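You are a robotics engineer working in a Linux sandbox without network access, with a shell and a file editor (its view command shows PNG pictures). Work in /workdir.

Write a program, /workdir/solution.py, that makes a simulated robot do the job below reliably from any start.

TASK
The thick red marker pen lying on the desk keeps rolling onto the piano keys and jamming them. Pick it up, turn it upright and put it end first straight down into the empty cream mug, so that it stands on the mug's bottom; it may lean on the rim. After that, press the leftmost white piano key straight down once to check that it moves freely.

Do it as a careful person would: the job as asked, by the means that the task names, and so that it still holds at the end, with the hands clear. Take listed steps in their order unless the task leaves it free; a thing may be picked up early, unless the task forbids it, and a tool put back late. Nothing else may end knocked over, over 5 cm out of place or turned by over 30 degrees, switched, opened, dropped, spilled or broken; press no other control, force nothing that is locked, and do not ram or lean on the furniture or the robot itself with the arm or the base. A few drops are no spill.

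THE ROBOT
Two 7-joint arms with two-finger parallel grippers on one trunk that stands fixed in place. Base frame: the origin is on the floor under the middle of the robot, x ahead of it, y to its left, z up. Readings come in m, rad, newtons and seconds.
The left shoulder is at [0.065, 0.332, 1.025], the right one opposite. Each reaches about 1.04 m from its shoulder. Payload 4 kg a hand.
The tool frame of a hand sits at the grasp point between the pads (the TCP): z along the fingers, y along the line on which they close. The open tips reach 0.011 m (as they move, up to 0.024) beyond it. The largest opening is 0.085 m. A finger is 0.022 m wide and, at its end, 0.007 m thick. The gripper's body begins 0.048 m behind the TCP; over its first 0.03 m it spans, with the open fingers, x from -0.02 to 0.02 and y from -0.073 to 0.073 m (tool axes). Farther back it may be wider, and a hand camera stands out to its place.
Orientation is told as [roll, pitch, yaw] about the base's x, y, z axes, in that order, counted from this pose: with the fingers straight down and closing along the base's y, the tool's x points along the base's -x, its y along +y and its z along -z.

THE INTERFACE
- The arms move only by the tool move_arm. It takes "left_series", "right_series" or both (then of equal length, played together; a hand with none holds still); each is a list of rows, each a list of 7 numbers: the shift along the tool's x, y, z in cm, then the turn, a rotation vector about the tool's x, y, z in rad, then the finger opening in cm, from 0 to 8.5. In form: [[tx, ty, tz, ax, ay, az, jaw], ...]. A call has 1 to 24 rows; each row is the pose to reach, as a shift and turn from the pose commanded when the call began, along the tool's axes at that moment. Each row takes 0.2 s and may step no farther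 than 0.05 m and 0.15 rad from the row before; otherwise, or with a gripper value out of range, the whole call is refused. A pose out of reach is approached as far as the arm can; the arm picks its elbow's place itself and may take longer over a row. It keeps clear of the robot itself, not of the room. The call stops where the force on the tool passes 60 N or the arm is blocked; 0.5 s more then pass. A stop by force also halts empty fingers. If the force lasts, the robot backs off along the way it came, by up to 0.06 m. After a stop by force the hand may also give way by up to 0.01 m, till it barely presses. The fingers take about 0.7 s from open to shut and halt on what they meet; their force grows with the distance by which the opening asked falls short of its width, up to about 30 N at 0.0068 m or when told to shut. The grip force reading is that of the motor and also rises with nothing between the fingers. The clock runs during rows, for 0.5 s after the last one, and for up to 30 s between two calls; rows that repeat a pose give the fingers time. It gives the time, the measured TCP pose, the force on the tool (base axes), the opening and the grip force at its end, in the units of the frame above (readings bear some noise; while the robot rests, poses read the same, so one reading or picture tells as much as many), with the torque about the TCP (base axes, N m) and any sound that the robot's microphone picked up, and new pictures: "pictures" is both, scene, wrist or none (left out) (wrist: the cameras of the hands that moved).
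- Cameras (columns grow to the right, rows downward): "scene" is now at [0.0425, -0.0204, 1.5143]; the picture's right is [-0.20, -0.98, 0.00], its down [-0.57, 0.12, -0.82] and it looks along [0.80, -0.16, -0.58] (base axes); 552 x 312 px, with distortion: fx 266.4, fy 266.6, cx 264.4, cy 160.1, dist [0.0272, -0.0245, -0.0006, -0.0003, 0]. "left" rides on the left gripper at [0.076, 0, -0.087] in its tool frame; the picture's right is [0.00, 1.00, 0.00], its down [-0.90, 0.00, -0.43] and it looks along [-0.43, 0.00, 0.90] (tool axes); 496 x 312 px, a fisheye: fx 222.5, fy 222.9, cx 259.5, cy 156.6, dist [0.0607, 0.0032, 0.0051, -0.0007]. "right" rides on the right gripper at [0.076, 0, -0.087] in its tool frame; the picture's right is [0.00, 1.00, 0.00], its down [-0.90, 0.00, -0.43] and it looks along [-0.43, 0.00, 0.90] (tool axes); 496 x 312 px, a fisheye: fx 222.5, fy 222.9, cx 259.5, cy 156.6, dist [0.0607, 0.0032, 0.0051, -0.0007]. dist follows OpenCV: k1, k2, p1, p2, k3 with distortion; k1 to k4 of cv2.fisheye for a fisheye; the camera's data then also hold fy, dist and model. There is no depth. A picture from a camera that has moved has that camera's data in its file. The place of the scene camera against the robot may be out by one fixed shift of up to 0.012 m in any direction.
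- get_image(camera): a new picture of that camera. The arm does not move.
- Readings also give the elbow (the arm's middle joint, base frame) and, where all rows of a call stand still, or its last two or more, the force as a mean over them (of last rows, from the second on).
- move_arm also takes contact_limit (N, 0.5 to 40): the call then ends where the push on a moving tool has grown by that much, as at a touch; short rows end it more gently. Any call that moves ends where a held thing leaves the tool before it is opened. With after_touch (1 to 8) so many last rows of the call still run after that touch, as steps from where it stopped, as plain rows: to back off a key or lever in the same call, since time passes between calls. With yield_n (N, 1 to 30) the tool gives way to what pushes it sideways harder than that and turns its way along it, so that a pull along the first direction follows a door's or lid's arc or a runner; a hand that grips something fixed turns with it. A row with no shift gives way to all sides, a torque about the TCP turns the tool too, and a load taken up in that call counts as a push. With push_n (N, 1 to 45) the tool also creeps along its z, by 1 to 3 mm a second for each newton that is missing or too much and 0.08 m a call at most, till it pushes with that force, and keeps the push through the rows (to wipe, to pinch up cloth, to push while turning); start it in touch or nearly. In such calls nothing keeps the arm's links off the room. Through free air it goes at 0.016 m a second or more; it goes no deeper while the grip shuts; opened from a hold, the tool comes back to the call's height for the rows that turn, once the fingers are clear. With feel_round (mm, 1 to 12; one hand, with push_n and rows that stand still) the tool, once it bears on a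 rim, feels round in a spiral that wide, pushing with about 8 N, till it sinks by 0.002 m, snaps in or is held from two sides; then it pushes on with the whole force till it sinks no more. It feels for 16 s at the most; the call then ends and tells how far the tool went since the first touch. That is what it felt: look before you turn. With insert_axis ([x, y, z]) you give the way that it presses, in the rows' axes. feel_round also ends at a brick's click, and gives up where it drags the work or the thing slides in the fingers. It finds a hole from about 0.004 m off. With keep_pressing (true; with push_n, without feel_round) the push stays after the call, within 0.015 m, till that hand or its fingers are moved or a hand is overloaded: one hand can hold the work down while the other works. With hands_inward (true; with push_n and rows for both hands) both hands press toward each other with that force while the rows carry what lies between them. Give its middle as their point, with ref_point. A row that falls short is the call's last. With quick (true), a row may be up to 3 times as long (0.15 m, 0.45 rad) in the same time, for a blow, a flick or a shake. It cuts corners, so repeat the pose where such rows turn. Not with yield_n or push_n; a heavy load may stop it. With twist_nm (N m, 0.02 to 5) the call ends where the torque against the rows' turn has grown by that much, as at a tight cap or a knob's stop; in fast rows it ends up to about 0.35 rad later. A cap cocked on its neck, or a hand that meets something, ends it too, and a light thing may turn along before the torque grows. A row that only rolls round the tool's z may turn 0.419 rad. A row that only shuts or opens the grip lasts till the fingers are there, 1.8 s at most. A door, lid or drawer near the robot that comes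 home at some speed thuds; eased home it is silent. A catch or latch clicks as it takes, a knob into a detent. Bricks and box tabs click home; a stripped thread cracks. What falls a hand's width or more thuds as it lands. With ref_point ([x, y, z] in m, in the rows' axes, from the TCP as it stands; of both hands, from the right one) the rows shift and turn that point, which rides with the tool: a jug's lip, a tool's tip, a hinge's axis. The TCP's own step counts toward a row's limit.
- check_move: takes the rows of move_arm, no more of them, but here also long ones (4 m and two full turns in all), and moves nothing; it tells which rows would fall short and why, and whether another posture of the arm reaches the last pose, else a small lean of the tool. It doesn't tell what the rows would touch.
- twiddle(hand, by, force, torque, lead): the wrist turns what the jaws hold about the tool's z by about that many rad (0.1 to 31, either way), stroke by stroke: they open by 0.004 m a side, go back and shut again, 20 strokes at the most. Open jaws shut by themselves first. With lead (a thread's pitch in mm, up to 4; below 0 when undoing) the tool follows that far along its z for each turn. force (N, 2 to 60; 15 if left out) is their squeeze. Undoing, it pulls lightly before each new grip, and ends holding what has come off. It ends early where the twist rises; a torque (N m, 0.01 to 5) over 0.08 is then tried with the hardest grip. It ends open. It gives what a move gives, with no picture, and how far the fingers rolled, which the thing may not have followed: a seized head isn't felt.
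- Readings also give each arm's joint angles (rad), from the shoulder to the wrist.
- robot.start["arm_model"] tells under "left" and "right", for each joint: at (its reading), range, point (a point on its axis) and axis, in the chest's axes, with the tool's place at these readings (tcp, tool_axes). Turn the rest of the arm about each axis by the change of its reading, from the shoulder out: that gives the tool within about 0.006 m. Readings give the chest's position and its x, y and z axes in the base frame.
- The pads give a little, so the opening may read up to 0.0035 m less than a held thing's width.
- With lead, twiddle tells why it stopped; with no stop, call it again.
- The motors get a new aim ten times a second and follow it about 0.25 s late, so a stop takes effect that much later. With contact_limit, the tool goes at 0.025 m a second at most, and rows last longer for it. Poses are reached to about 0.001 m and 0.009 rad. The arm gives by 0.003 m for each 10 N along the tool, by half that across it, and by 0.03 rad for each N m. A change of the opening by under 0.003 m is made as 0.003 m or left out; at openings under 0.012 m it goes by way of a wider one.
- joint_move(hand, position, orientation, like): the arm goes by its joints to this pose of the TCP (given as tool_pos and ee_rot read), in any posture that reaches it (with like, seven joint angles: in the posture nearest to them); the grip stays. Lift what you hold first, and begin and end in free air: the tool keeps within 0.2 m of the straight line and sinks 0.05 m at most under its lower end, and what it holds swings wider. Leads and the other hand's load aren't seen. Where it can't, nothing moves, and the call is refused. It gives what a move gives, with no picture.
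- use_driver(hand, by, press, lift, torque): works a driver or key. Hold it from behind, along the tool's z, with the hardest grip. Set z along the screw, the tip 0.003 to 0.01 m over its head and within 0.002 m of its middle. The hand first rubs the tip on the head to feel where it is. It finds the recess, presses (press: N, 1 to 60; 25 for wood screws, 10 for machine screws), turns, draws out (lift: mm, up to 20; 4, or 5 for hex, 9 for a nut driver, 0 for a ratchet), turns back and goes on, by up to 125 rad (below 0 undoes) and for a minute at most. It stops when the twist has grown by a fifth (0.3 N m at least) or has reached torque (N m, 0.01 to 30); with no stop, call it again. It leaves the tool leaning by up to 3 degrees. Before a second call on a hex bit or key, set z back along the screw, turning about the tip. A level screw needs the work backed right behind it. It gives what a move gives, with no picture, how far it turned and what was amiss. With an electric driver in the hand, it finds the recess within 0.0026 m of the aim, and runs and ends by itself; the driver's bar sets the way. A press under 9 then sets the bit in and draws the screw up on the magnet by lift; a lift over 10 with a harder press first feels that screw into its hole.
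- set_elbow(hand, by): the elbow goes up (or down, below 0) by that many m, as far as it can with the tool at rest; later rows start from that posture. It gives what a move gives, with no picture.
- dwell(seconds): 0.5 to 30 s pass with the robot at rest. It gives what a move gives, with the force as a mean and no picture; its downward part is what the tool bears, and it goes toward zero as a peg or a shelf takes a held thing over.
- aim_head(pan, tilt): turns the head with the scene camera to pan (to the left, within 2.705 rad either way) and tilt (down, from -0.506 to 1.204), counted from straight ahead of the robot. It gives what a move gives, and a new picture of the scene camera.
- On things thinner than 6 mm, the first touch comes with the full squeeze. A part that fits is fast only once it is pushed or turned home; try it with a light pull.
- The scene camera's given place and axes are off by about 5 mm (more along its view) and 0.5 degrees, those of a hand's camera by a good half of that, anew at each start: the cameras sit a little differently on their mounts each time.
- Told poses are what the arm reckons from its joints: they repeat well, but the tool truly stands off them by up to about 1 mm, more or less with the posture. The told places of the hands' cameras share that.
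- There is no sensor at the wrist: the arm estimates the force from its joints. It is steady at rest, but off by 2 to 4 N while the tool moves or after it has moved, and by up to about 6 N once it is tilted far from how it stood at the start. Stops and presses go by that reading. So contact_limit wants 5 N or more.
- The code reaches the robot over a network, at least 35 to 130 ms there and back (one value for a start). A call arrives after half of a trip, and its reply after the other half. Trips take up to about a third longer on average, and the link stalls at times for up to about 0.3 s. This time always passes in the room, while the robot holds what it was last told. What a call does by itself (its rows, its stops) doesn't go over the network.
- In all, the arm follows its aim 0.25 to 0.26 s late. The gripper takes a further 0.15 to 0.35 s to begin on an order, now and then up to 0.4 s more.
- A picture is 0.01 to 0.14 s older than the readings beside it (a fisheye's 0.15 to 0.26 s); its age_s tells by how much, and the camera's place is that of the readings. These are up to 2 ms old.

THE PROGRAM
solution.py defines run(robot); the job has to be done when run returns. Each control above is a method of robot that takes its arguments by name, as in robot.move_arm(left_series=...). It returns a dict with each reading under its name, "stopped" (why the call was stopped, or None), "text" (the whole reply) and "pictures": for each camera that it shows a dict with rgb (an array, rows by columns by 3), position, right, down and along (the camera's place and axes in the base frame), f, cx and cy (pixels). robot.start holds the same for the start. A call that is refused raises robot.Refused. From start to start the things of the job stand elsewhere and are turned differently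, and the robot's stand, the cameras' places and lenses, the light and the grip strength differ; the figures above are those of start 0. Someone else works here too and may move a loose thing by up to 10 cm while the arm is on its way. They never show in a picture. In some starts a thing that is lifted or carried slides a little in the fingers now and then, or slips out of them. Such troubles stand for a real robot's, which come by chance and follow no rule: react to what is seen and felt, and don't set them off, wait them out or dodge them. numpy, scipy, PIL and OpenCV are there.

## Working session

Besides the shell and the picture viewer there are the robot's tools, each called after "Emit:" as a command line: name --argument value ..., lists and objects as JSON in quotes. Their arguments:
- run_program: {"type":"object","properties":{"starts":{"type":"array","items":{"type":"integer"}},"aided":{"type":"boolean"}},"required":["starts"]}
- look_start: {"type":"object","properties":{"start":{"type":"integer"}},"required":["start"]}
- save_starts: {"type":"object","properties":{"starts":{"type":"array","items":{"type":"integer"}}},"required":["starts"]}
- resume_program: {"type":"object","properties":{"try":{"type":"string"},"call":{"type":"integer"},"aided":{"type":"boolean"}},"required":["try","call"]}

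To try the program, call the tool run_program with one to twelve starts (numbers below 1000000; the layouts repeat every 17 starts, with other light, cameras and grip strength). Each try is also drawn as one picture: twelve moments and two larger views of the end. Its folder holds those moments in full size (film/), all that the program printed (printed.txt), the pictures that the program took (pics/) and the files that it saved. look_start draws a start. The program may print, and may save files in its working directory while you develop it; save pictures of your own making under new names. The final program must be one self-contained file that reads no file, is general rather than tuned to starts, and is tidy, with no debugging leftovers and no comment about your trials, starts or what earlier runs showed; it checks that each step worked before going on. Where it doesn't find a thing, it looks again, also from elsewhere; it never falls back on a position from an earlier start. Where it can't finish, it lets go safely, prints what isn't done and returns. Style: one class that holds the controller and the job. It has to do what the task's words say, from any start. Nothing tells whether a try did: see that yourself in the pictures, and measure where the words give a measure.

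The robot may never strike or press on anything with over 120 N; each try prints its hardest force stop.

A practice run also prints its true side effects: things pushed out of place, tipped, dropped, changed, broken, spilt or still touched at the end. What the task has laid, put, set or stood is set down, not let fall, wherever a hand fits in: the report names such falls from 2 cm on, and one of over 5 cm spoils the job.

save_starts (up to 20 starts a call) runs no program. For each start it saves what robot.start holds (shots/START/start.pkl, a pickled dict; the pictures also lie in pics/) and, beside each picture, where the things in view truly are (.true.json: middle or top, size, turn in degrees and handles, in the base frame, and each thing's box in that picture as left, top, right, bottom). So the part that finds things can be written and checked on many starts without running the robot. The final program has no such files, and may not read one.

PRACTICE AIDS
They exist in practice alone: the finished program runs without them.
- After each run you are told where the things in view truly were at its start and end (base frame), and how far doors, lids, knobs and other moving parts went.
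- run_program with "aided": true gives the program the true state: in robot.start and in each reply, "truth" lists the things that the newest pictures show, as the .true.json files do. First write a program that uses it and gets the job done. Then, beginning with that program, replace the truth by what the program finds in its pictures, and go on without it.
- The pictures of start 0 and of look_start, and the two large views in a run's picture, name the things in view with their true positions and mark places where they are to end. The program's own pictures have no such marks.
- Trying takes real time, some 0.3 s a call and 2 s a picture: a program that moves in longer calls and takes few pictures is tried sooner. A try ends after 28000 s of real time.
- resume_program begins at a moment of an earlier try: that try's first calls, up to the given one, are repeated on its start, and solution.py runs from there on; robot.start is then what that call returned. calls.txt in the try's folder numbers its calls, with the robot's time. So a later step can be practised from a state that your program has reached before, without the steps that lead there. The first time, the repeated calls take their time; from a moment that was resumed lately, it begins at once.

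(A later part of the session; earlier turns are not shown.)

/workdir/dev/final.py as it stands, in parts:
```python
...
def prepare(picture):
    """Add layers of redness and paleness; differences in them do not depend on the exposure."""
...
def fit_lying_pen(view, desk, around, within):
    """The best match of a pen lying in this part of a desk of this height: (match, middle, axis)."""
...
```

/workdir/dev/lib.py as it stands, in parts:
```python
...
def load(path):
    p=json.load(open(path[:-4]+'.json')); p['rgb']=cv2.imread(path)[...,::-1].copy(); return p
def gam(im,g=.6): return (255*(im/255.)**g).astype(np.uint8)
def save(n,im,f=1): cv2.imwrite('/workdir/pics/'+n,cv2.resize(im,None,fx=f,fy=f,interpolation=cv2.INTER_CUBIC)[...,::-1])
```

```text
truly, parts that move: bottom c piano key turns from 0 (shut) to 4 (open) degrees: -0 at the start, -0 to 3.7 on the way, -0 at the end; bottom d piano key turns from 0 (shut) to 4 (open) degrees: -0 at the start, -0 to -0 on the way, -0 at the end; bottom e piano key turns from 0 (shut) to 4 (open) degrees: -0 at the start, -0 to -0 on the way, -0 at the end; bottom f piano key turns from 0 (shut) to 4 (open) degrees: -0 at the start, -0 to -0 on the way, -0 at the end; modulation wheel turns from 0 (shut) to 40 (open) degrees: 0 at the start, 0 to 0 on the way, 0 at the end; bottom g piano key turns from 0 (shut) to 4 (open) degrees: -0 at the start, -0 to -0 on the way, -0 at the end; bottom c sharp piano key turns from 0 (shut) to 4 (open) degrees: -0 at the start, -0 to -0 on the way, -0 at the end; pitch wheel turns from 0 (shut) to 40 (open) degrees: 0 at the start, 0 to 0 on the way, 0 at the end
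Starting on the pen again: the pen does not lie where it was seen.
Done: the pen is in the mug and the key moves.

start 1035: the program ran to its end; ended at 130 s after 59 calls; force stops 0; side effects: none; picture: runs/021_start1035/film.png
truly, at the start (base frame, m): marker pen middle [0.851, 0.221, 0.939], turned -14.0 degrees; mug middle [0.808, 0.11, 0.977], turned -112.0 degrees; bottom c piano key middle [0.574, -0.082, 0.869], turned to -0.0 degrees (shut 0.0, open 4.0); bottom d piano key middle [0.574, -0.107, 0.869], turned to -0.0 degrees (shut 0.0, open 4.0); bottom e piano key middle [0.574, -0.133, 0.869], turned to -0.0 degrees (shut 0.0, open 4.0); bottom f piano key middle [0.573, -0.152, 0.869], turned to -0.0 degrees (shut 0.0, open 4.0); bottom g piano key middle [0.572, -0.177, 0.869], turned to -0.0 degrees (shut 0.0, open 4.0); bottom a piano key middle [0.572, -0.202, 0.869], turned to -0.0 degrees (shut 0.0, open 4.0); bottom c sharp piano key middle [0.61, -0.093, 0.878], turned to -0.0 degrees (shut 0.0, open 4.0); bottom d sharp piano key middle [0.61, -0.121, 0.878], turned to -0.0 degrees (shut 0.0, open 4.0); modulation wheel middle [0.598, -0.039, 0.874], turned to 0.0 degrees (shut 0.0, open 40.0); bottom f sharp piano key middle [0.61, -0.163, 0.878], turned to -0.0 degrees (shut 0.0, open 4.0); bottom b piano key middle [0.573, -0.227, 0.869], turned to -0.0 degrees (shut 0.0, open 4.0); pitch wheel middle [0.598, -0.004, 0.874], turned to 0.0 degrees (shut 0.0, open 40.0); bottom g sharp piano key middle [0.61, -0.189, 0.878], turned to -0.0 degrees (shut 0.0, open 4.0); low c piano key middle [0.574, -0.246, 0.869], turned to -0.0 degrees (shut 0.0, open 4.0)
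truly, at the end (base frame, m): marker pen middle [0.821, 0.133, 1.004], turned -18.0 degrees; mug middle [0.808, 0.11, 0.977], turned -112.0 degrees; bottom c piano key middle [0.574, -0.082, 0.869], turned to -0.0 degrees (shut 0.0, open 4.0); low d piano key middle [0.574, -0.271, 0.869], turned to -0.0 degrees (shut 0.0, open 4.0); low c piano key middle [0.574, -0.246, 0.869], turned to -0.0 degrees (shut 0.0, open 4.0); low e piano key middle [0.574, -0.297, 0.869], turned to -0.0 degrees (shut 0.0, open 4.0); bottom b piano key middle [0.573, -0.227, 0.869], turned to -0.0 degrees (shut 0.0, open 4.0); low f piano key middle [0.573, -0.316, 0.869], turned to -0.0 degrees (shut 0.0, open 4.0); low c sharp piano key middle [0.61, -0.258, 0.878], turned to -0.0 degrees (shut 0.0, open 4.0); low d sharp piano key middle [0.61, -0.285, 0.878], turned to -0.0 degrees (shut 0.0, open 4.0); bottom a piano key middle [0.572, -0.202, 0.869], turned to -0.0 degrees (shut 0.0, open 4.0); low g piano key middle [0.572, -0.341, 0.869], turned to -0.0 degrees (shut 0.0, open 4.0); bottom a sharp piano key middle [0.61, -0.216, 0.878], turned to -0.0 degrees (shut 0.0, open 4.0); low f sharp piano key middle [0.61, -0.327, 0.878], turned to -0.0 degrees (shut 0.0, open 4.0); bottom g piano key middle [0.572, -0.177, 0.869], turned to -0.0 degrees (shut 0.0, open 4.0); low a piano key middle [0.572, -0.366, 0.869], turned to -0.0 degrees (shut 0.0, open 4.0)
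truly, parts that move: bottom c piano key turns from 0 (shut) to 4 (open) degrees: -0 at the start, -0 to 3.7 on the way, -0 at the end; bottom d piano key turns from 0 (shut) to 4 (open) degrees: -0 at the start, -0 to -0 on the way, -0 at the end; bottom e piano key turns from 0 (shut) to 4 (open) degrees: -0 at the start, -0 to -0 on the way, -0 at the end; bottom f piano key turns from 0 (shut) to 4 (open) degrees: -0 at the start, -0 to -0 on the way, -0 at the end; bottom g piano key turns from 0 (shut) to 4 (open) degrees: -0 at the start, -0 to -0 on the way, -0 at the end; bottom a piano key turns from 0 (shut) to 4 (open) degrees: -0 at the start, -0 to -0 on the way, -0 at the end; bottom c sharp piano key turns from 0 (shut) to 4 (open) degrees: -0 at the start, -0 to -0 on the way, -0 at the end; bottom d sharp piano key turns from 0 (shut) to 4 (open) degrees: -0 at the start, -0 to -0 on the way, -0 at the end
Done: the pen is in the mug and the key moves.
```

```bash
cd /workdir/runs; for s in 1024 1022 1025 1030 1033; do echo == $s; awk '$1>17 && $1<62 {printf "%s:%s:%s ", $1,$2,substr($4,1,1)}' 021_start$s/calls.txt; echo; done; ls 021_start1024/pics | grep png | tr '\n' ' '; ls 021_start1024/film
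```

```text
== 1024
18:49.6:m 19:51.2:m 20:51.3:g 21:51.5:g 22:55.6:m 23:57.0:m 24:58.9:m 25:64.4:j 26:64.5:g 27:65.9:j 28:66.0:g 29:70.2:j 30:71.4:a 31:71.5:g 32:71.7:g 33:71.8:g 34:80.2:j 35:82.1:m 36:82.3:g 37:83.5:m 38:83.6:g 39:84.6:m 40:90.1:m 41:91.7:m 42:92.7:m 43:92.9:g 44:93.8:m 45:95.9:m 46:97.5:m 47:97.6:g 48:97.8:g 49:103.8:m 50:108.2:m 51:110.2:m 52:113.5:j 53:113.7:g 54:115.1:j 55:115.2:g 56:119.3:j 57:120.5:a 58:120.6:g 59:120.8:g 60:120.9:g 61:127.4:m 
== 1022
18:53.6:j 19:54.6:a 20:54.7:g 21:54.8:g 22:54.8:g 23:70.9:j 24:72.7:m 25:72.8:g 26:74.1:m 27:74.1:g 28:75.0:m 29:80.4:m 30:82.1:m 31:83.0:m 32:83.1:g 33:84.0:m 34:86.0:m 35:87.5:m 36:87.6:g 37:87.7:g 38:93.8:m 39:99.1:m 40:100.7:m 41:105.4:j 42:105.4:g 43:105.5:g 44:111.5:m 45:111.5:g 46:111.6:g 47:117.4:m 48:118.8:m 49:119.5:m 50:121.1:m 51:123.1:m 52:127.8:j 53:129.2:m 54:130.7:m 55:134.7:j 56:134.7:g 57:135.8:j 58:135.9:g 59:141.6:j 60:142.7:a 61:142.8:g 
== 1025
18:46.5:m 19:48.1:m 20:48.1:g 21:48.2:g 22:50.2:m 23:52.4:m 24:53.9:m 25:59.5:j 26:59.6:g 27:60.8:j 28:60.9:g 29:64.3:j 30:65.4:a 31:65.4:g 32:65.5:g 33:65.6:g 34:73.3:j 35:75.1:m 36:75.2:g 37:76.3:m 38:76.4:g 39:77.3:m 40:82.7:m 41:84.8:m 42:85.9:m 43:85.9:g 44:86.8:m 45:88.8:m 46:90.2:m 47:90.2:g 48:90.3:g 49:96.4:m 50:101.9:m 51:103.2:m 52:106.4:j 53:106.5:g 54:106.5:g 55:112.8:m 56:113.6:m 57:113.6:g 58:113.7:g 59:117.7:m 60:118.5:m 61:120.0:m 
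== 1030
18:51.0:m 19:52.6:m 20:52.6:g 21:52.8:g 22:54.9:m 23:56.3:m 24:58.0:m 25:66.5:j 26:66.6:g 27:68.0:j 28:68.0:g 29:71.7:j 30:72.8:a 31:72.9:g 32:73.0:g 33:73.1:g 34:83.3:j 35:85.2:m 36:85.3:g 37:86.4:m 38:86.5:g 39:87.4:m 40:92.8:m 41:94.8:m 42:95.8:m 43:95.9:g 44:96.8:m 45:98.8:m 46:100.4:m 47:100.5:g 48:100.6:g 49:106.5:m 50:110.7:m 51:114.1:j 52:114.2:g 53:114.3:g 54:120.4:m 55:120.5:g 56:120.5:g 57:125.0:m 58:125.8:m 59:127.3:m 60:129.5:m 61:133.0:j 
== 1033
18:46.9:m 19:48.4:m 20:48.5:g 21:48.6:g 22:51.5:m 23:53.7:m 24:55.2:m 25:59.9:j 26:60.0:g 27:61.9:j 28:62.0:g 29:66.2:j 30:67.3:a 31:67.3:g 32:67.4:g 33:67.5:g 34:75.9:j 35:77.8:m 36:77.9:g 37:79.0:m 38:79.1:g 39:80.8:m 40:86.2:m 41:88.1:m 42:89.1:m 43:89.1:g 44:90.0:m 45:92.0:m 46:93.6:m 47:93.7:g 48:93.7:g 49:99.8:m 50:104.8:m 51:108.3:j 52:108.3:g 53:108.4:g 54:114.7:m 55:114.8:g 56:114.9:g 57:120.7:m 58:120.8:g 59:120.9:g 60:126.0:m 61:127.5:m 
000_left.png 000_right.png 000_scene.png 005_scene.png 006_left.png 007_scene.png 008_right.png 012_left.png 014_left.png 020_left.png 025_scene.png 026_right.png 033_left.png 035_left.png 038_scene.png 039_left.png 040_scene.png 041_right.png 045_left.png 047_left.png 053_left.png 058_scene.png 059_right.png 066_left.png 068_left.png 071_scene.png 072_left.png 073_scene.png 074_right.png 078_right.png 080_right.png 083_right.png 085_right.png 00_0s.png
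01_13s.png
02_33s.png
03_50s.png
04_64s.png
05_71s.png
06_90s.png
07_98s.png
08_119s.png
09_121s.png
10_144s.png
11_154s.png
```

View /workdir/runs/021_start1024/film.png

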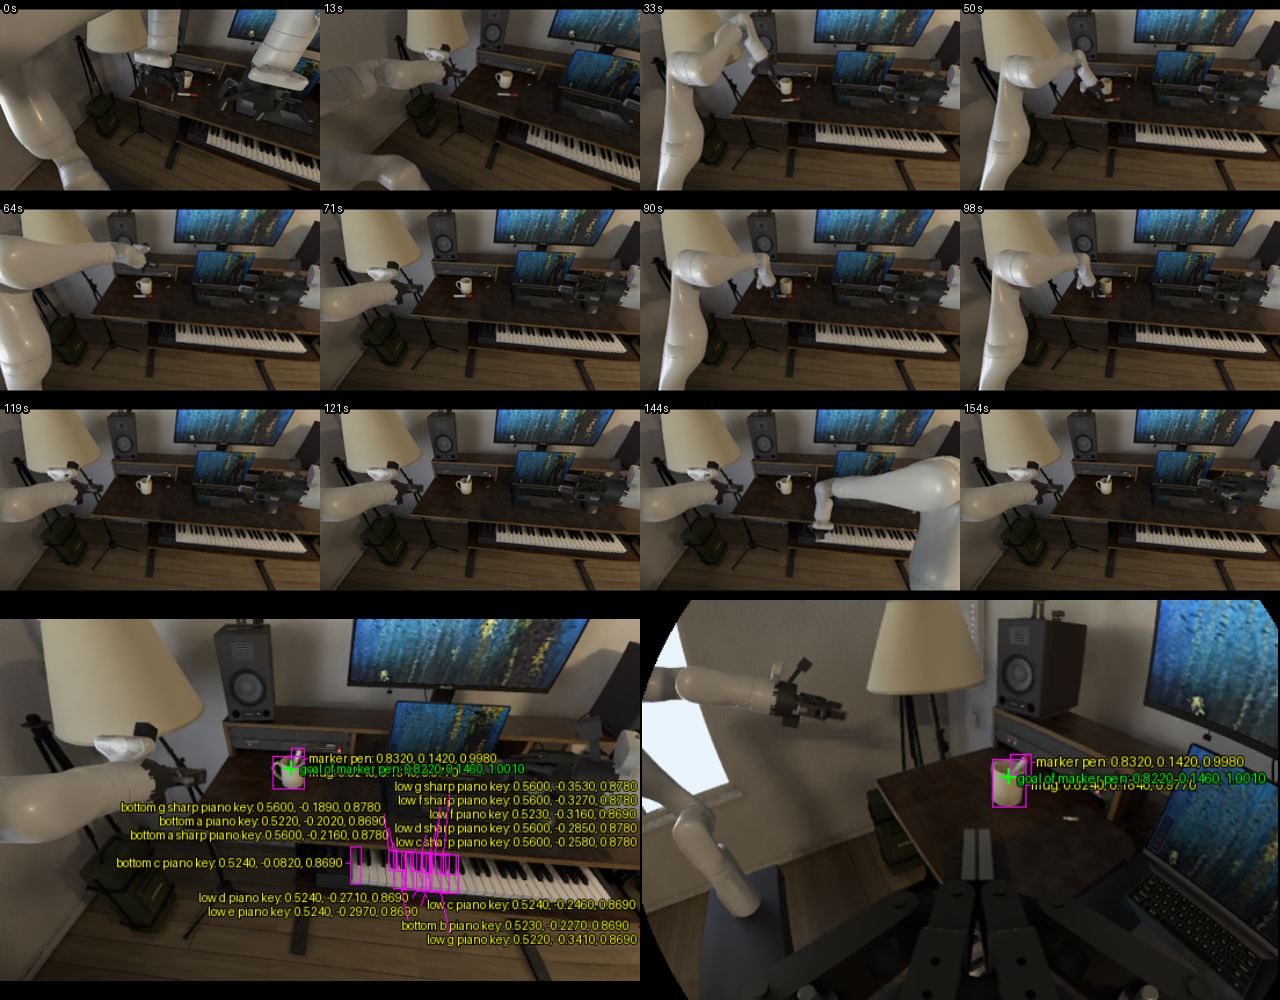

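```bash
cd /workdir/runs; awk '$1<20 {printf "%s:%s:%s ", $1,$2,substr($4,1,1)}' 021_start1022/calls.txt; echo; ls 021_start1022/pics | grep png | head -20 | tr '\n' ' '; echo; cd ../dev; python -c "
from lib import *
import final as F, glob
np.set_printoptions(precision=3,suppress=True)
r='/workdir/runs/021_start1022/pics/'
ps=sorted(glob.glob(r+'*_left.png'))[2:8]; ims=[]
for p in ps:
    v=F.prepare(load(p)); print(p[-12:],F.fit_lying_pen(v,0.93,np.array([.62,.21,.93]),0.3),v['eye'])
    im=gam(v['rgb']).copy(); cv2.putText(im,p[-12:],(5,15),0,.5,(0,255,0)); ims.append(im)
save('z.png',np.vstack([np.hstack(ims[:3]),np.hstack(ims[3:])]),0.85)
"
```

```text
1:8.3:j 2:13.4:j 3:14.5:a 4:14.6:g 5:14.7:g 6:14.8:g 7:32.1:j 8:33.9:m 9:34.0:g 10:35.1:m 11:35.2:g 12:36.1:m 13:41.5:m 14:43.1:m 15:44.0:m 16:46.1:m 17:47.5:m 18:53.6:j 19:54.6:a 
000_left.png 000_right.png 000_scene.png 005_scene.png 006_left.png 007_scene.png 008_right.png 012_left.png 014_left.png 025_scene.png 026_left.png 027_scene.png 028_right.png 032_left.png 034_left.png 040_left.png 045_scene.png 046_right.png 054_right.png 055_scene.png 
012_left.png (0.6115631461143494, array([0.623, 0.215, 0.939]), array([-0.052, -0.999,  0.   ])) [0.632 0.058 1.095]
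014_left.png (0.5699754357337952, array([0.624, 0.216, 0.939]), array([-0.052, -0.999,  0.   ])) [0.616 0.069 1.058]
026_left.png (0.5047525763511658, array([0.624, 0.216, 0.939]), array([-0.005, -1.   ,  0.   ])) [0.437 0.33  1.297]
032_left.png (0.6204985976219177, array([0.622, 0.21 , 0.939]), array([-0.052, -0.999,  0.   ])) [0.629 0.346 1.112]
034_left.png (0.6205964684486389, array([0.622, 0.21 , 0.939]), array([-0.052, -0.999,  0.   ])) [0.629 0.332 1.072]
040_left.png (0.6072344183921814, array([0.623, 0.21 , 0.939]), array([-0.022, -1.   ,  0.   ])) [0.627 0.333 1.069]
```

View /workdir/pics/z.png

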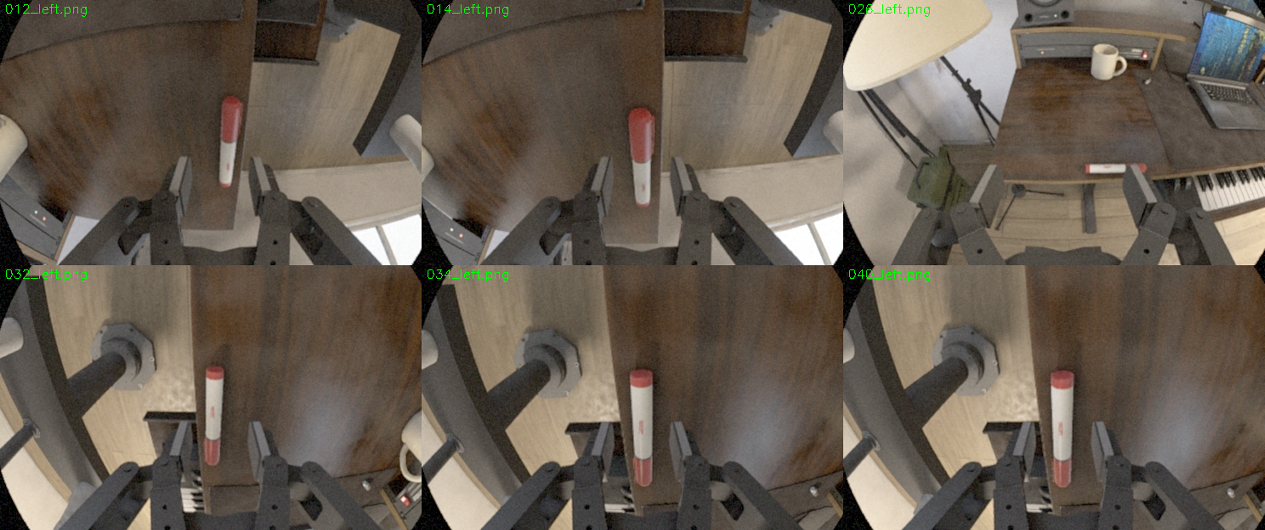

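Emit:
run_program --starts '[1036,1037,1038,1039,1041,1042,1043,1044,1047,1051,1052,1058]'

```text
start 1036: the program ran to its end; ended at 131 s after 61 calls; force stops 0; side effects: none; picture: runs/022_start1036/film.png
truly, at the start (base frame, m): marker pen middle [0.645, 0.162, 0.939], turned 172.0 degrees; mug middle [0.863, 0.182, 0.977], turned 71.0 degrees; bottom c piano key middle [0.524, -0.032, 0.869], turned to -0.0 degrees (shut 0.0, open 4.0); bottom f piano key middle [0.523, -0.102, 0.869], turned to -0.0 degrees (shut 0.0, open 4.0); bottom g piano key middle [0.522, -0.127, 0.869], turned to -0.0 degrees (shut 0.0, open 4.0); bottom e piano key middle [0.524, -0.083, 0.869], turned to -0.0 degrees (shut 0.0, open 4.0); bottom a piano key middle [0.522, -0.152, 0.869], turned to -0.0 degrees (shut 0.0, open 4.0); bottom d piano key middle [0.524, -0.057, 0.869], turned to -0.0 degrees (shut 0.0, open 4.0); bottom b piano key middle [0.523, -0.177, 0.869], turned to -0.0 degrees (shut 0.0, open 4.0); bottom f sharp piano key middle [0.56, -0.113, 0.878], turned to -0.0 degrees (shut 0.0, open 4.0); low c piano key middle [0.524, -0.196, 0.869], turned to -0.0 degrees (shut 0.0, open 4.0); bottom g sharp piano key middle [0.56, -0.139, 0.878], turned to -0.0 degrees (shut 0.0, open 4.0); bottom d sharp piano key middle [0.56, -0.071, 0.878], turned to -0.0 degrees (shut 0.0, open 4.0); bottom a sharp piano key middle [0.56, -0.166, 0.878], turned to -0.0 degrees (shut 0.0, open 4.0); bottom c sharp piano key middle [0.56, -0.043, 0.878], turned to -0.0 degrees (shut 0.0, open 4.0); low d piano key middle [0.524, -0.221, 0.869], turned to -0.0 degrees (shut 0.0, open 4.0)
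truly, at the end (base frame, m): marker pen middle [0.863, 0.169, 1.004], turned -9.0 degrees; mug middle [0.863, 0.182, 0.977], turned 71.0 degrees; bottom c piano key middle [0.524, -0.032, 0.869], turned to -0.0 degrees (shut 0.0, open 4.0); low f sharp piano key middle [0.56, -0.277, 0.878], turned to -0.0 degrees (shut 0.0, open 4.0); low f piano key middle [0.523, -0.266, 0.869], turned to -0.0 degrees (shut 0.0, open 4.0); low g sharp piano key middle [0.56, -0.303, 0.878], turned to -0.0 degrees (shut 0.0, open 4.0); low d sharp piano key middle [0.56, -0.235, 0.878], turned to -0.0 degrees (shut 0.0, open 4.0); low g piano key middle [0.522, -0.291, 0.869], turned to -0.0 degrees (shut 0.0, open 4.0); low e piano key middle [0.524, -0.247, 0.869], turned to -0.0 degrees (shut 0.0, open 4.0); low a piano key middle [0.522, -0.316, 0.869], turned to -0.0 degrees (shut 0.0, open 4.0); low d piano key middle [0.524, -0.221, 0.869], turned to -0.0 degrees (shut 0.0, open 4.0); low a sharp piano key middle [0.56, -0.33, 0.878], turned to -0.0 degrees (shut 0.0, open 4.0); low c sharp piano key middle [0.56, -0.208, 0.878], turned to -0.0 degrees (shut 0.0, open 4.0); low b piano key middle [0.523, -0.341, 0.869], turned to -0.0 degrees (shut 0.0, open 4.0); low c piano key middle [0.524, -0.196, 0.869], turned to -0.0 degrees (shut 0.0, open 4.0); middle c piano key middle [0.524, -0.36, 0.869], turned to -0.0 degrees (shut 0.0, open 4.0)
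truly, parts that move: bottom c piano key turns from 0 (shut) to 4 (open) degrees: -0 at the start, -0 to 3.7 on the way, -0 at the end; bottom f piano key turns from 0 (shut) to 4 (open) degrees: -0 at the start, -0 to -0 on the way, -0 at the end; bottom g piano key turns from 0 (shut) to 4 (open) degrees: -0 at the start, -0 to -0 on the way, -0 at the end; bottom e piano key turns from 0 (shut) to 4 (open) degrees: -0 at the start, -0 to -0 on the way, -0 at the end; bottom a piano key turns from 0 (shut) to 4 (open) degrees: -0 at the start, -0 to -0 on the way, -0 at the end; bottom d piano key turns from 0 (shut) to 4 (open) degrees: -0 at the start, -0 to -0 on the way, -0 at the end; bottom b piano key turns from 0 (shut) to 4 (open) degrees: -0 at the start, -0 to -0 on the way, -0 at the end; bottom f sharp piano key turns from 0 (shut) to 4 (open) degrees: -0 at the start, -0 to -0 on the way, -0 at the end
Done: the pen is in the mug and the key moves.

start 1037: the program ran to its end; ended at 1035 s after 483 calls; force stops 0; side effects: none; picture: runs/022_start1037/film.png
truly, at the start (base frame, m): marker pen middle [0.692, 0.214, 0.939], turned -22.0 degrees; mug middle [0.909, 0.154, 0.977], turned -93.0 degrees; bottom c piano key middle [0.574, -0.082, 0.869], turned to -0.0 degrees (shut 0.0, open 4.0); bottom e piano key middle [0.574, -0.133, 0.869], turned to -0.0 degrees (shut 0.0, open 4.0); bottom d piano key middle [0.574, -0.107, 0.869], turned to -0.0 degrees (shut 0.0, open 4.0); bottom f piano key middle [0.573, -0.152, 0.869], turned to -0.0 degrees (shut 0.0, open 4.0); bottom g piano key middle [0.572, -0.177, 0.869], turned to -0.0 degrees (shut 0.0, open 4.0); bottom a piano key middle [0.572, -0.202, 0.869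], turned to -0.0 degrees (shut 0.0, open 4.0); bottom b piano key middle [0.573, -0.227, 0.869], turned to -0.0 degrees (shut 0.0, open 4.0); bottom d sharp piano key middle [0.61, -0.121, 0.878], turned to -0.0 degrees (shut 0.0, open 4.0); bottom c sharp piano key middle [0.61, -0.093, 0.878], turned to -0.0 degrees (shut 0.0, open 4.0); bottom f sharp piano key middle [0.61, -0.163, 0.878], turned to -0.0 degrees (shut 0.0, open 4.0); modulation wheel middle [0.598, -0.039, 0.874], turned to 0.0 degrees (shut 0.0, open 40.0); low c piano key middle [0.574, -0.246, 0.869], turned to -0.0 degrees (shut 0.0, open 4.0); bottom g sharp piano key middle [0.61, -0.189, 0.878], turned to -0.0 degrees (shut 0.0, open 4.0); bottom a sharp piano key middle [0.61, -0.216, 0.878], turned to -0.0 degrees (shut 0.0, open 4.0)
truly, at the end (base frame, m): marker pen middle [0.908, 0.176, 1.004], turned -43.0 degrees; mug middle [0.909, 0.154, 0.977], turned -93.0 degrees; bottom c piano key middle [0.574, -0.082, 0.869], turned to -0.0 degrees (shut 0.0, open 4.0); low d piano key middle [0.574, -0.271, 0.869], turned to -0.0 degrees (shut 0.0, open 4.0); low c piano key middle [0.574, -0.246, 0.869], turned to -0.0 degrees (shut 0.0, open 4.0); low e piano key middle [0.574, -0.297, 0.869], turned to -0.0 degrees (shut 0.0, open 4.0); bottom b piano key middle [0.573, -0.227, 0.869], turned to -0.0 degrees (shut 0.0, open 4.0); low f piano key middle [0.573, -0.316, 0.869], turned to -0.0 degrees (shut 0.0, open 4.0); low c sharp piano key middle [0.61, -0.258, 0.878], turned to -0.0 degrees (shut 0.0, open 4.0); low d sharp piano key middle [0.61, -0.285, 0.878], turned to -0.0 degrees (shut 0.0, open 4.0); bottom a piano key middle [0.572, -0.202, 0.869], turned to -0.0 degrees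 (shut 0.0, open 4.0); low g piano key middle [0.572, -0.341, 0.869], turned to -0.0 degrees (shut 0.0, open 4.0); bottom a sharp piano key middle [0.61, -0.216, 0.878], turned to -0.0 degrees (shut 0.0, open 4.0); low f sharp piano key middle [0.61, -0.327, 0.878], turned to -0.0 degrees (shut 0.0, open 4.0); bottom g piano key middle [0.572, -0.177, 0.869], turned to -0.0 degrees (shut 0.0, open 4.0); low a piano key middle [0.572, -0.366, 0.869], turned to -0.0 degrees (shut 0.0, open 4.0)
truly, parts that move: bottom c piano key turns from 0 (shut) to 4 (open) degrees: -0 at the start, -0 to 3.7 on the way, -0 at the end; bottom e piano key turns from 0 (shut) to 4 (open) degrees: -0 at the start, -0 to -0 on the way, -0 at the end; bottom d piano key turns from 0 (shut) to 4 (open) degrees: -0 at the start, -0 to -0 on the way, -0 at the end; bottom f piano key turns from 0 (shut) to 4 (open) degrees: -0 at the start, -0 to -0 on the way, -0 at the end; bottom g piano key turns from 0 (shut) to 4 (open) degrees: -0 at the start, -0 to -0 on the way, -0 at the end; bottom a piano key turns from 0 (shut) to 4 (open) degrees: -0 at the start, -0 to -0 on the way, -0 at the end; bottom b piano key turns from 0 (shut) to 4 (open) degrees: -0 at the start, -0 to -0 on the way, -0 at the end; bottom d sharp piano key turns from 0 (shut) to 4 (open) degrees: -0 at the start, -0 to -0 on the way, -0 at the end
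Starting on the pen again: the pen does not go down into the mug.
Starting on the pen again: the pen does not go down into the mug.
Starting on the pen again: the pen does not go down into the mug.
Starting on the pen again: the pen does not go down into the mug.
Starting on the pen again: the pen does not go down into the mug.
Starting on the pen again: the pen does not go down into the mug.
Done: the pen is in the mug and the key moves.

start 1038: the program ran to its end; ended at 166 s after 73 calls; force stops 0; side effects: none; picture: runs/022_start1038/film.png
truly, at the start (base frame, m): marker pen middle [0.648, 0.085, 0.939], turned 142.0 degrees; mug middle [0.858, 0.137, 0.977], turned 8.0 degrees; bottom c piano key middle [0.474, -0.082, 0.869], turned to -0.0 degrees (shut 0.0, open 4.0); bottom f piano key middle [0.473, -0.152, 0.869], turned to -0.0 degrees (shut 0.0, open 4.0); bottom g piano key middle [0.472, -0.177, 0.869], turned to -0.0 degrees (shut 0.0, open 4.0); bottom e piano key middle [0.474, -0.133, 0.869], turned to -0.0 degrees (shut 0.0, open 4.0); bottom d piano key middle [0.474, -0.107, 0.869], turned to -0.0 degrees (shut 0.0, open 4.0); bottom a piano key middle [0.472, -0.202, 0.869], turned to -0.0 degrees (shut 0.0, open 4.0); bottom f sharp piano key middle [0.51, -0.163, 0.878], turned to -0.0 degrees (shut 0.0, open 4.0); bottom b piano key middle [0.473, -0.227, 0.869], turned to -0.0 degrees (shut 0.0, open 4.0); bottom d sharp piano key middle [0.51, -0.121, 0.878], turned to -0.0 degrees (shut 0.0, open 4.0); bottom g sharp piano key middle [0.51, -0.189, 0.878], turned to -0.0 degrees (shut 0.0, open 4.0); bottom c sharp piano key middle [0.51, -0.093, 0.878], turned to -0.0 degrees (shut 0.0, open 4.0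); bottom a sharp piano key middle [0.51, -0.216, 0.878], turned to -0.0 degrees (shut 0.0, open 4.0); low c piano key middle [0.474, -0.246, 0.869], turned to -0.0 degrees (shut 0.0, open 4.0); low d piano key middle [0.474, -0.271, 0.869], turned to -0.0 degrees (shut 0.0, open 4.0)
truly, at the end (base frame, m): marker pen middle [0.848, 0.131, 1.004], turned -154.0 degrees; mug middle [0.858, 0.137, 0.977], turned 8.0 degrees; bottom c piano key middle [0.474, -0.082, 0.869], turned to -0.0 degrees (shut 0.0, open 4.0); low c sharp piano key middle [0.51, -0.258, 0.878], turned to -0.0 degrees (shut 0.0, open 4.0); low d sharp piano key middle [0.51, -0.285, 0.878], turned to -0.0 degrees (shut 0.0, open 4.0); bottom a sharp piano key middle [0.51, -0.216, 0.878], turned to -0.0 degrees (shut 0.0, open 4.0); low f sharp piano key middle [0.51, -0.327, 0.878], turned to -0.0 degrees (shut 0.0, open 4.0); low d piano key middle [0.474, -0.271, 0.869], turned to -0.0 degrees (shut 0.0, open 4.0); low c piano key middle [0.474, -0.246, 0.869], turned to -0.0 degrees (shut 0.0, open 4.0); low e piano key middle [0.474, -0.297, 0.869], turned to -0.0 degrees (shut 0.0, open 4.0); bottom b piano key middle [0.473, -0.227, 0.869], turned to -0.0 degrees (shut 0.0, open 4.0); bottom g sharp piano key middle [0.51, -0.189, 0.878], turned to -0.0 degrees (shut 0.0, open 4.0); low f piano key middle [0.473, -0.316, 0.869], turned to -0.0 degrees (shut 0.0, open 4.0); low g sharp piano key middle [0.51, -0.353, 0.878], turned to -0.0 degrees (shut 0.0, open 4.0); bottom a piano key middle [0.472, -0.202, 0.869], turned to -0.0 degrees (shut 0.0, open 4.0); low g piano key middle [0.472, -0.341, 0.869], turned to -0.0 degrees (shut 0.0, open 4.0)
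truly, parts that move: bottom c piano key turns from 0 (shut) to 4 (open) degrees: -0 at the start, -0 to 3.7 on the way, -0 at the end; bottom f piano key turns from 0 (shut) to 4 (open) degrees: -0 at the start, -0 to -0 on the way, -0 at the end; bottom g piano key turns from 0 (shut) to 4 (open) degrees: -0 at the start, -0 to -0 on the way, -0 at the end; bottom e piano key turns from 0 (shut) to 4 (open) degrees: -0 at the start, -0 to -0 on the way, -0 at the end; bottom d piano key turns from 0 (shut) to 4 (open) degrees: -0 at the start, -0 to -0 on the way, -0 at the end; bottom a piano key turns from 0 (shut) to 4 (open) degrees: -0 at the start, -0 to -0 on the way, -0 at the end; bottom f sharp piano key turns from 0 (shut) to 4 (open) degrees: -0 at the start, -0 to -0 on the way, -0 at the end; bottom b piano key turns from 0 (shut) to 4 (open) degrees: -0 at the start, -0 to -0 on the way, -0 at the end
Starting on the pen again: the pen does not lie where it was seen.
Done: the pen is in the mug and the key moves.

start 1039: the program ran to its end; ended at 140 s after 61 calls; force stops 0; side effects: none; picture: runs/022_start1039/film.png
truly, at the start (base frame, m): marker pen middle [0.62, 0.213, 0.939], turned -92.0 degrees; mug middle [0.98, 0.173, 0.977], turned -123.0 degrees; bottom c piano key middle [0.574, -0.032, 0.869], turned to -0.0 degrees (shut 0.0, open 4.0); bottom f piano key middle [0.573, -0.102, 0.869], turned to -0.0 degrees (shut 0.0, open 4.0); bottom g piano key middle [0.572, -0.127, 0.869], turned to -0.0 degrees (shut 0.0, open 4.0); bottom e piano key middle [0.574, -0.083, 0.869], turned to -0.0 degrees (shut 0.0, open 4.0); bottom a piano key middle [0.572, -0.152, 0.869], turned to -0.0 degrees (shut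 0.0, open 4.0); bottom d piano key middle [0.574, -0.057, 0.869], turned to -0.0 degrees (shut 0.0, open 4.0); bottom b piano key middle [0.573, -0.177, 0.869], turned to -0.0 degrees (shut 0.0, open 4.0); low c piano key middle [0.574, -0.196, 0.869], turned to -0.0 degrees (shut 0.0, open 4.0); bottom f sharp piano key middle [0.61, -0.113, 0.878], turned to -0.0 degrees (shut 0.0, open 4.0); bottom d sharp piano key middle [0.61, -0.071, 0.878], turned to -0.0 degrees (shut 0.0, open 4.0); bottom g sharp piano key middle [0.61, -0.139, 0.878], turned to -0.0 degrees (shut 0.0, open 4.0); bottom c sharp piano key middle [0.61, -0.043, 0.878], turned to -0.0 degrees (shut 0.0, open 4.0); low d piano key middle [0.574, -0.221, 0.869], turned to -0.0 degrees (shut 0.0, open 4.0); bottom a sharp piano key middle [0.61, -0.166, 0.878], turned to -0.0 degrees (shut 0.0, open 4.0)
truly, at the end (base frame, m): marker pen middle [0.99, 0.194, 1.004], turned -21.0 degrees; mug middle [0.98, 0.173, 0.977], turned -123.0 degrees; bottom c piano key middle [0.574, -0.032, 0.869], turned to -0.0 degrees (shut 0.0, open 4.0); low f piano key middle [0.573, -0.266, 0.869], turned to -0.0 degrees (shut 0.0, open 4.0); low g piano key middle [0.572, -0.291, 0.869], turned to -0.0 degrees (shut 0.0, open 4.0); low e piano key middle [0.574, -0.247, 0.869], turned to -0.0 degrees (shut 0.0, open 4.0); low a piano key middle [0.572, -0.316, 0.869], turned to -0.0 degrees (shut 0.0, open 4.0); low d piano key middle [0.574, -0.221, 0.869], turned to -0.0 degrees (shut 0.0, open 4.0); low f sharp piano key middle [0.61, -0.277, 0.878], turned to -0.0 degrees (shut 0.0, open 4.0); low g sharp piano key middle [0.61, -0.303, 0.878], turned to -0.0 degrees (shut 0.0, open 4.0); low d sharp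 piano key middle [0.61, -0.235, 0.878], turned to -0.0 degrees (shut 0.0, open 4.0); low b piano key middle [0.573, -0.341, 0.869], turned to -0.0 degrees (shut 0.0, open 4.0); low c piano key middle [0.574, -0.196, 0.869], turned to -0.0 degrees (shut 0.0, open 4.0); low a sharp piano key middle [0.61, -0.33, 0.878], turned to -0.0 degrees (shut 0.0, open 4.0); low c sharp piano key middle [0.61, -0.208, 0.878], turned to -0.0 degrees (shut 0.0, open 4.0); middle c piano key middle [0.574, -0.36, 0.869], turned to -0.0 degrees (shut 0.0, open 4.0)
truly, parts that move: bottom c piano key turns from 0 (shut) to 4 (open) degrees: -0 at the start, -0 to 3.7 on the way, -0 at the end; bottom f piano key turns from 0 (shut) to 4 (open) degrees: -0 at the start, -0 to -0 on the way, -0 at the end; bottom g piano key turns from 0 (shut) to 4 (open) degrees: -0 at the start, -0 to -0 on the way, -0 at the end; bottom e piano key turns from 0 (shut) to 4 (open) degrees: -0 at the start, -0 to -0 on the way, -0 at the end; bottom a piano key turns from 0 (shut) to 4 (open) degrees: -0 at the start, -0 to -0 on the way, -0 at the end; bottom d piano key turns from 0 (shut) to 4 (open) degrees: -0 at the start, -0 to -0 on the way, -0 at the end; bottom b piano key turns from 0 (shut) to 4 (open) degrees: -0 at the start, -0 to -0 on the way, -0 at the end; low c piano key turns from 0 (shut) to 4 (open) degrees: -0 at the start, -0 to -0 on the way, -0 at the end
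Done: the pen is in the mug and the key moves.

start 1041: the program ran to its end; ended at 130 s after 61 calls; force stops 0; side effects: none; picture: runs/022_start1041/film.png
truly, at the start (base frame, m): marker pen middle [0.716, 0.104, 0.939], turned -72.0 degrees; mug middle [0.824, 0.164, 0.977], turned 85.0 degrees; bottom c piano key middle [0.524, -0.082, 0.869], turned to -0.0 degrees (shut 0.0, open 4.0); bottom d piano key middle [0.524, -0.107, 0.869], turned to -0.0 degrees (shut 0.0, open 4.0); bottom e piano key middle [0.524, -0.133, 0.869], turned to -0.0 degrees (shut 0.0, open 4.0); bottom f piano key middle [0.523, -0.152, 0.869], turned to -0.0 degrees (shut 0.0, open 4.0); bottom c sharp piano key middle [0.56, -0.093, 0.878], turned to -0.0 degrees (shut 0.0, open 4.0); bottom g piano key middle [0.522, -0.177, 0.869], turned to -0.0 degrees (shut 0.0, open 4.0); modulation wheel middle [0.548, -0.039, 0.874], turned to 0.0 degrees (shut 0.0, open 40.0); bottom d sharp piano key middle [0.56, -0.121, 0.878], turned to -0.0 degrees (shut 0.0, open 4.0); bottom f sharp piano key middle [0.56, -0.163, 0.878], turned to -0.0 degrees (shut 0.0, open 4.0); bottom a piano key middle [0.522, -0.202, 0.869], turned to -0.0 degrees (shut 0.0, open 4.0); pitch wheel middle [0.548, -0.004, 0.874], turned to 0.0 degrees (shut 0.0, open 40.0); bottom g sharp piano key middle [0.56, -0.189, 0.878], turned to -0.0 degrees (shut 0.0, open 4.0); bottom b piano key middle [0.523, -0.227, 0.869], turned to -0.0 degrees (shut 0.0, open 4.0); bottom a sharp piano key middle [0.56, -0.216, 0.878], turned to -0.0 degrees (shut 0.0, open 4.0)
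truly, at the end (base frame, m): marker pen middle [0.821, 0.144, 1.004], turned -12.0 degrees; mug middle [0.824, 0.164, 0.977], turned 85.0 degrees; bottom c piano key middle [0.524, -0.082, 0.869], turned to -0.0 degrees (shut 0.0, open 4.0); low c sharp piano key middle [0.56, -0.258, 0.878], turned to -0.0 degrees (shut 0.0, open 4.0); low d sharp piano key middle [0.56, -0.285, 0.878], turned to -0.0 degrees (shut 0.0, open 4.0); low d piano key middle [0.524, -0.271, 0.869], turned to -0.0 degrees (shut 0.0, open 4.0); low c piano key middle [0.524, -0.246, 0.869], turned to -0.0 degrees (shut 0.0, open 4.0); low e piano key middle [0.524, -0.297, 0.869], turned to -0.0 degrees (shut 0.0, open 4.0); bottom b piano key middle [0.523, -0.227, 0.869], turned to -0.0 degrees (shut 0.0, open 4.0); low f piano key middle [0.523, -0.316, 0.869], turned to -0.0 degrees (shut 0.0, open 4.0); bottom a sharp piano key middle [0.56, -0.216, 0.878], turned to -0.0 degrees (shut 0.0, open 4.0); low f sharp piano key middle [0.56, -0.327, 0.878], turned to -0.0 degrees (shut 0.0, open 4.0); bottom a piano key middle [0.522, -0.202, 0.869], turned to -0.0 degrees (shut 0.0, open 4.0); low g piano key middle [0.522, -0.341, 0.869], turned to -0.0 degrees (shut 0.0, open 4.0); bottom g sharp piano key middle [0.56, -0.189, 0.878], turned to -0.0 degrees (shut 0.0, open 4.0); low g sharp piano key middle [0.56, -0.353, 0.878], turned to -0.0 degrees (shut 0.0, open 4.0)
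truly, parts that move: bottom c piano key turns from 0 (shut) to 4 (open) degrees: -0 at the start, -0 to 3.7 on the way, -0 at the end; bottom d piano key turns from 0 (shut) to 4 (open) degrees: -0 at the start, -0 to -0 on the way, -0 at the end; bottom e piano key turns from 0 (shut) to 4 (open) degrees: -0 at the start, -0 to -0 on the way, -0 at the end; bottom f piano key turns from 0 (shut) to 4 (open) degrees: -0 at the start, -0 to -0 on the way, -0 at the end; bottom c sharp piano key turns from 0 (shut) to 4 (open) degrees: -0 at the start, -0 to -0 on the way, -0 at the end; bottom g piano key turns from 0 (shut) to 4 (open) degrees: -0 at the start, -0 to -0 on the way, -0 at the end; modulation wheel turns from 0 (shut) to 40 (open) degrees: 0 at the start, 0 to 0 on the way, 0 at the end; bottom d sharp piano key turns from 0 (shut) to 4 (open) degrees: -0 at the start, -0 to -0 on the way, -0 at the end
Done: the pen is in the mug and the key moves.

start 1042: the program ran to its end; ended at 171 s after 89 calls; force stops 0; side effects: none; picture: runs/022_start1042/film.png
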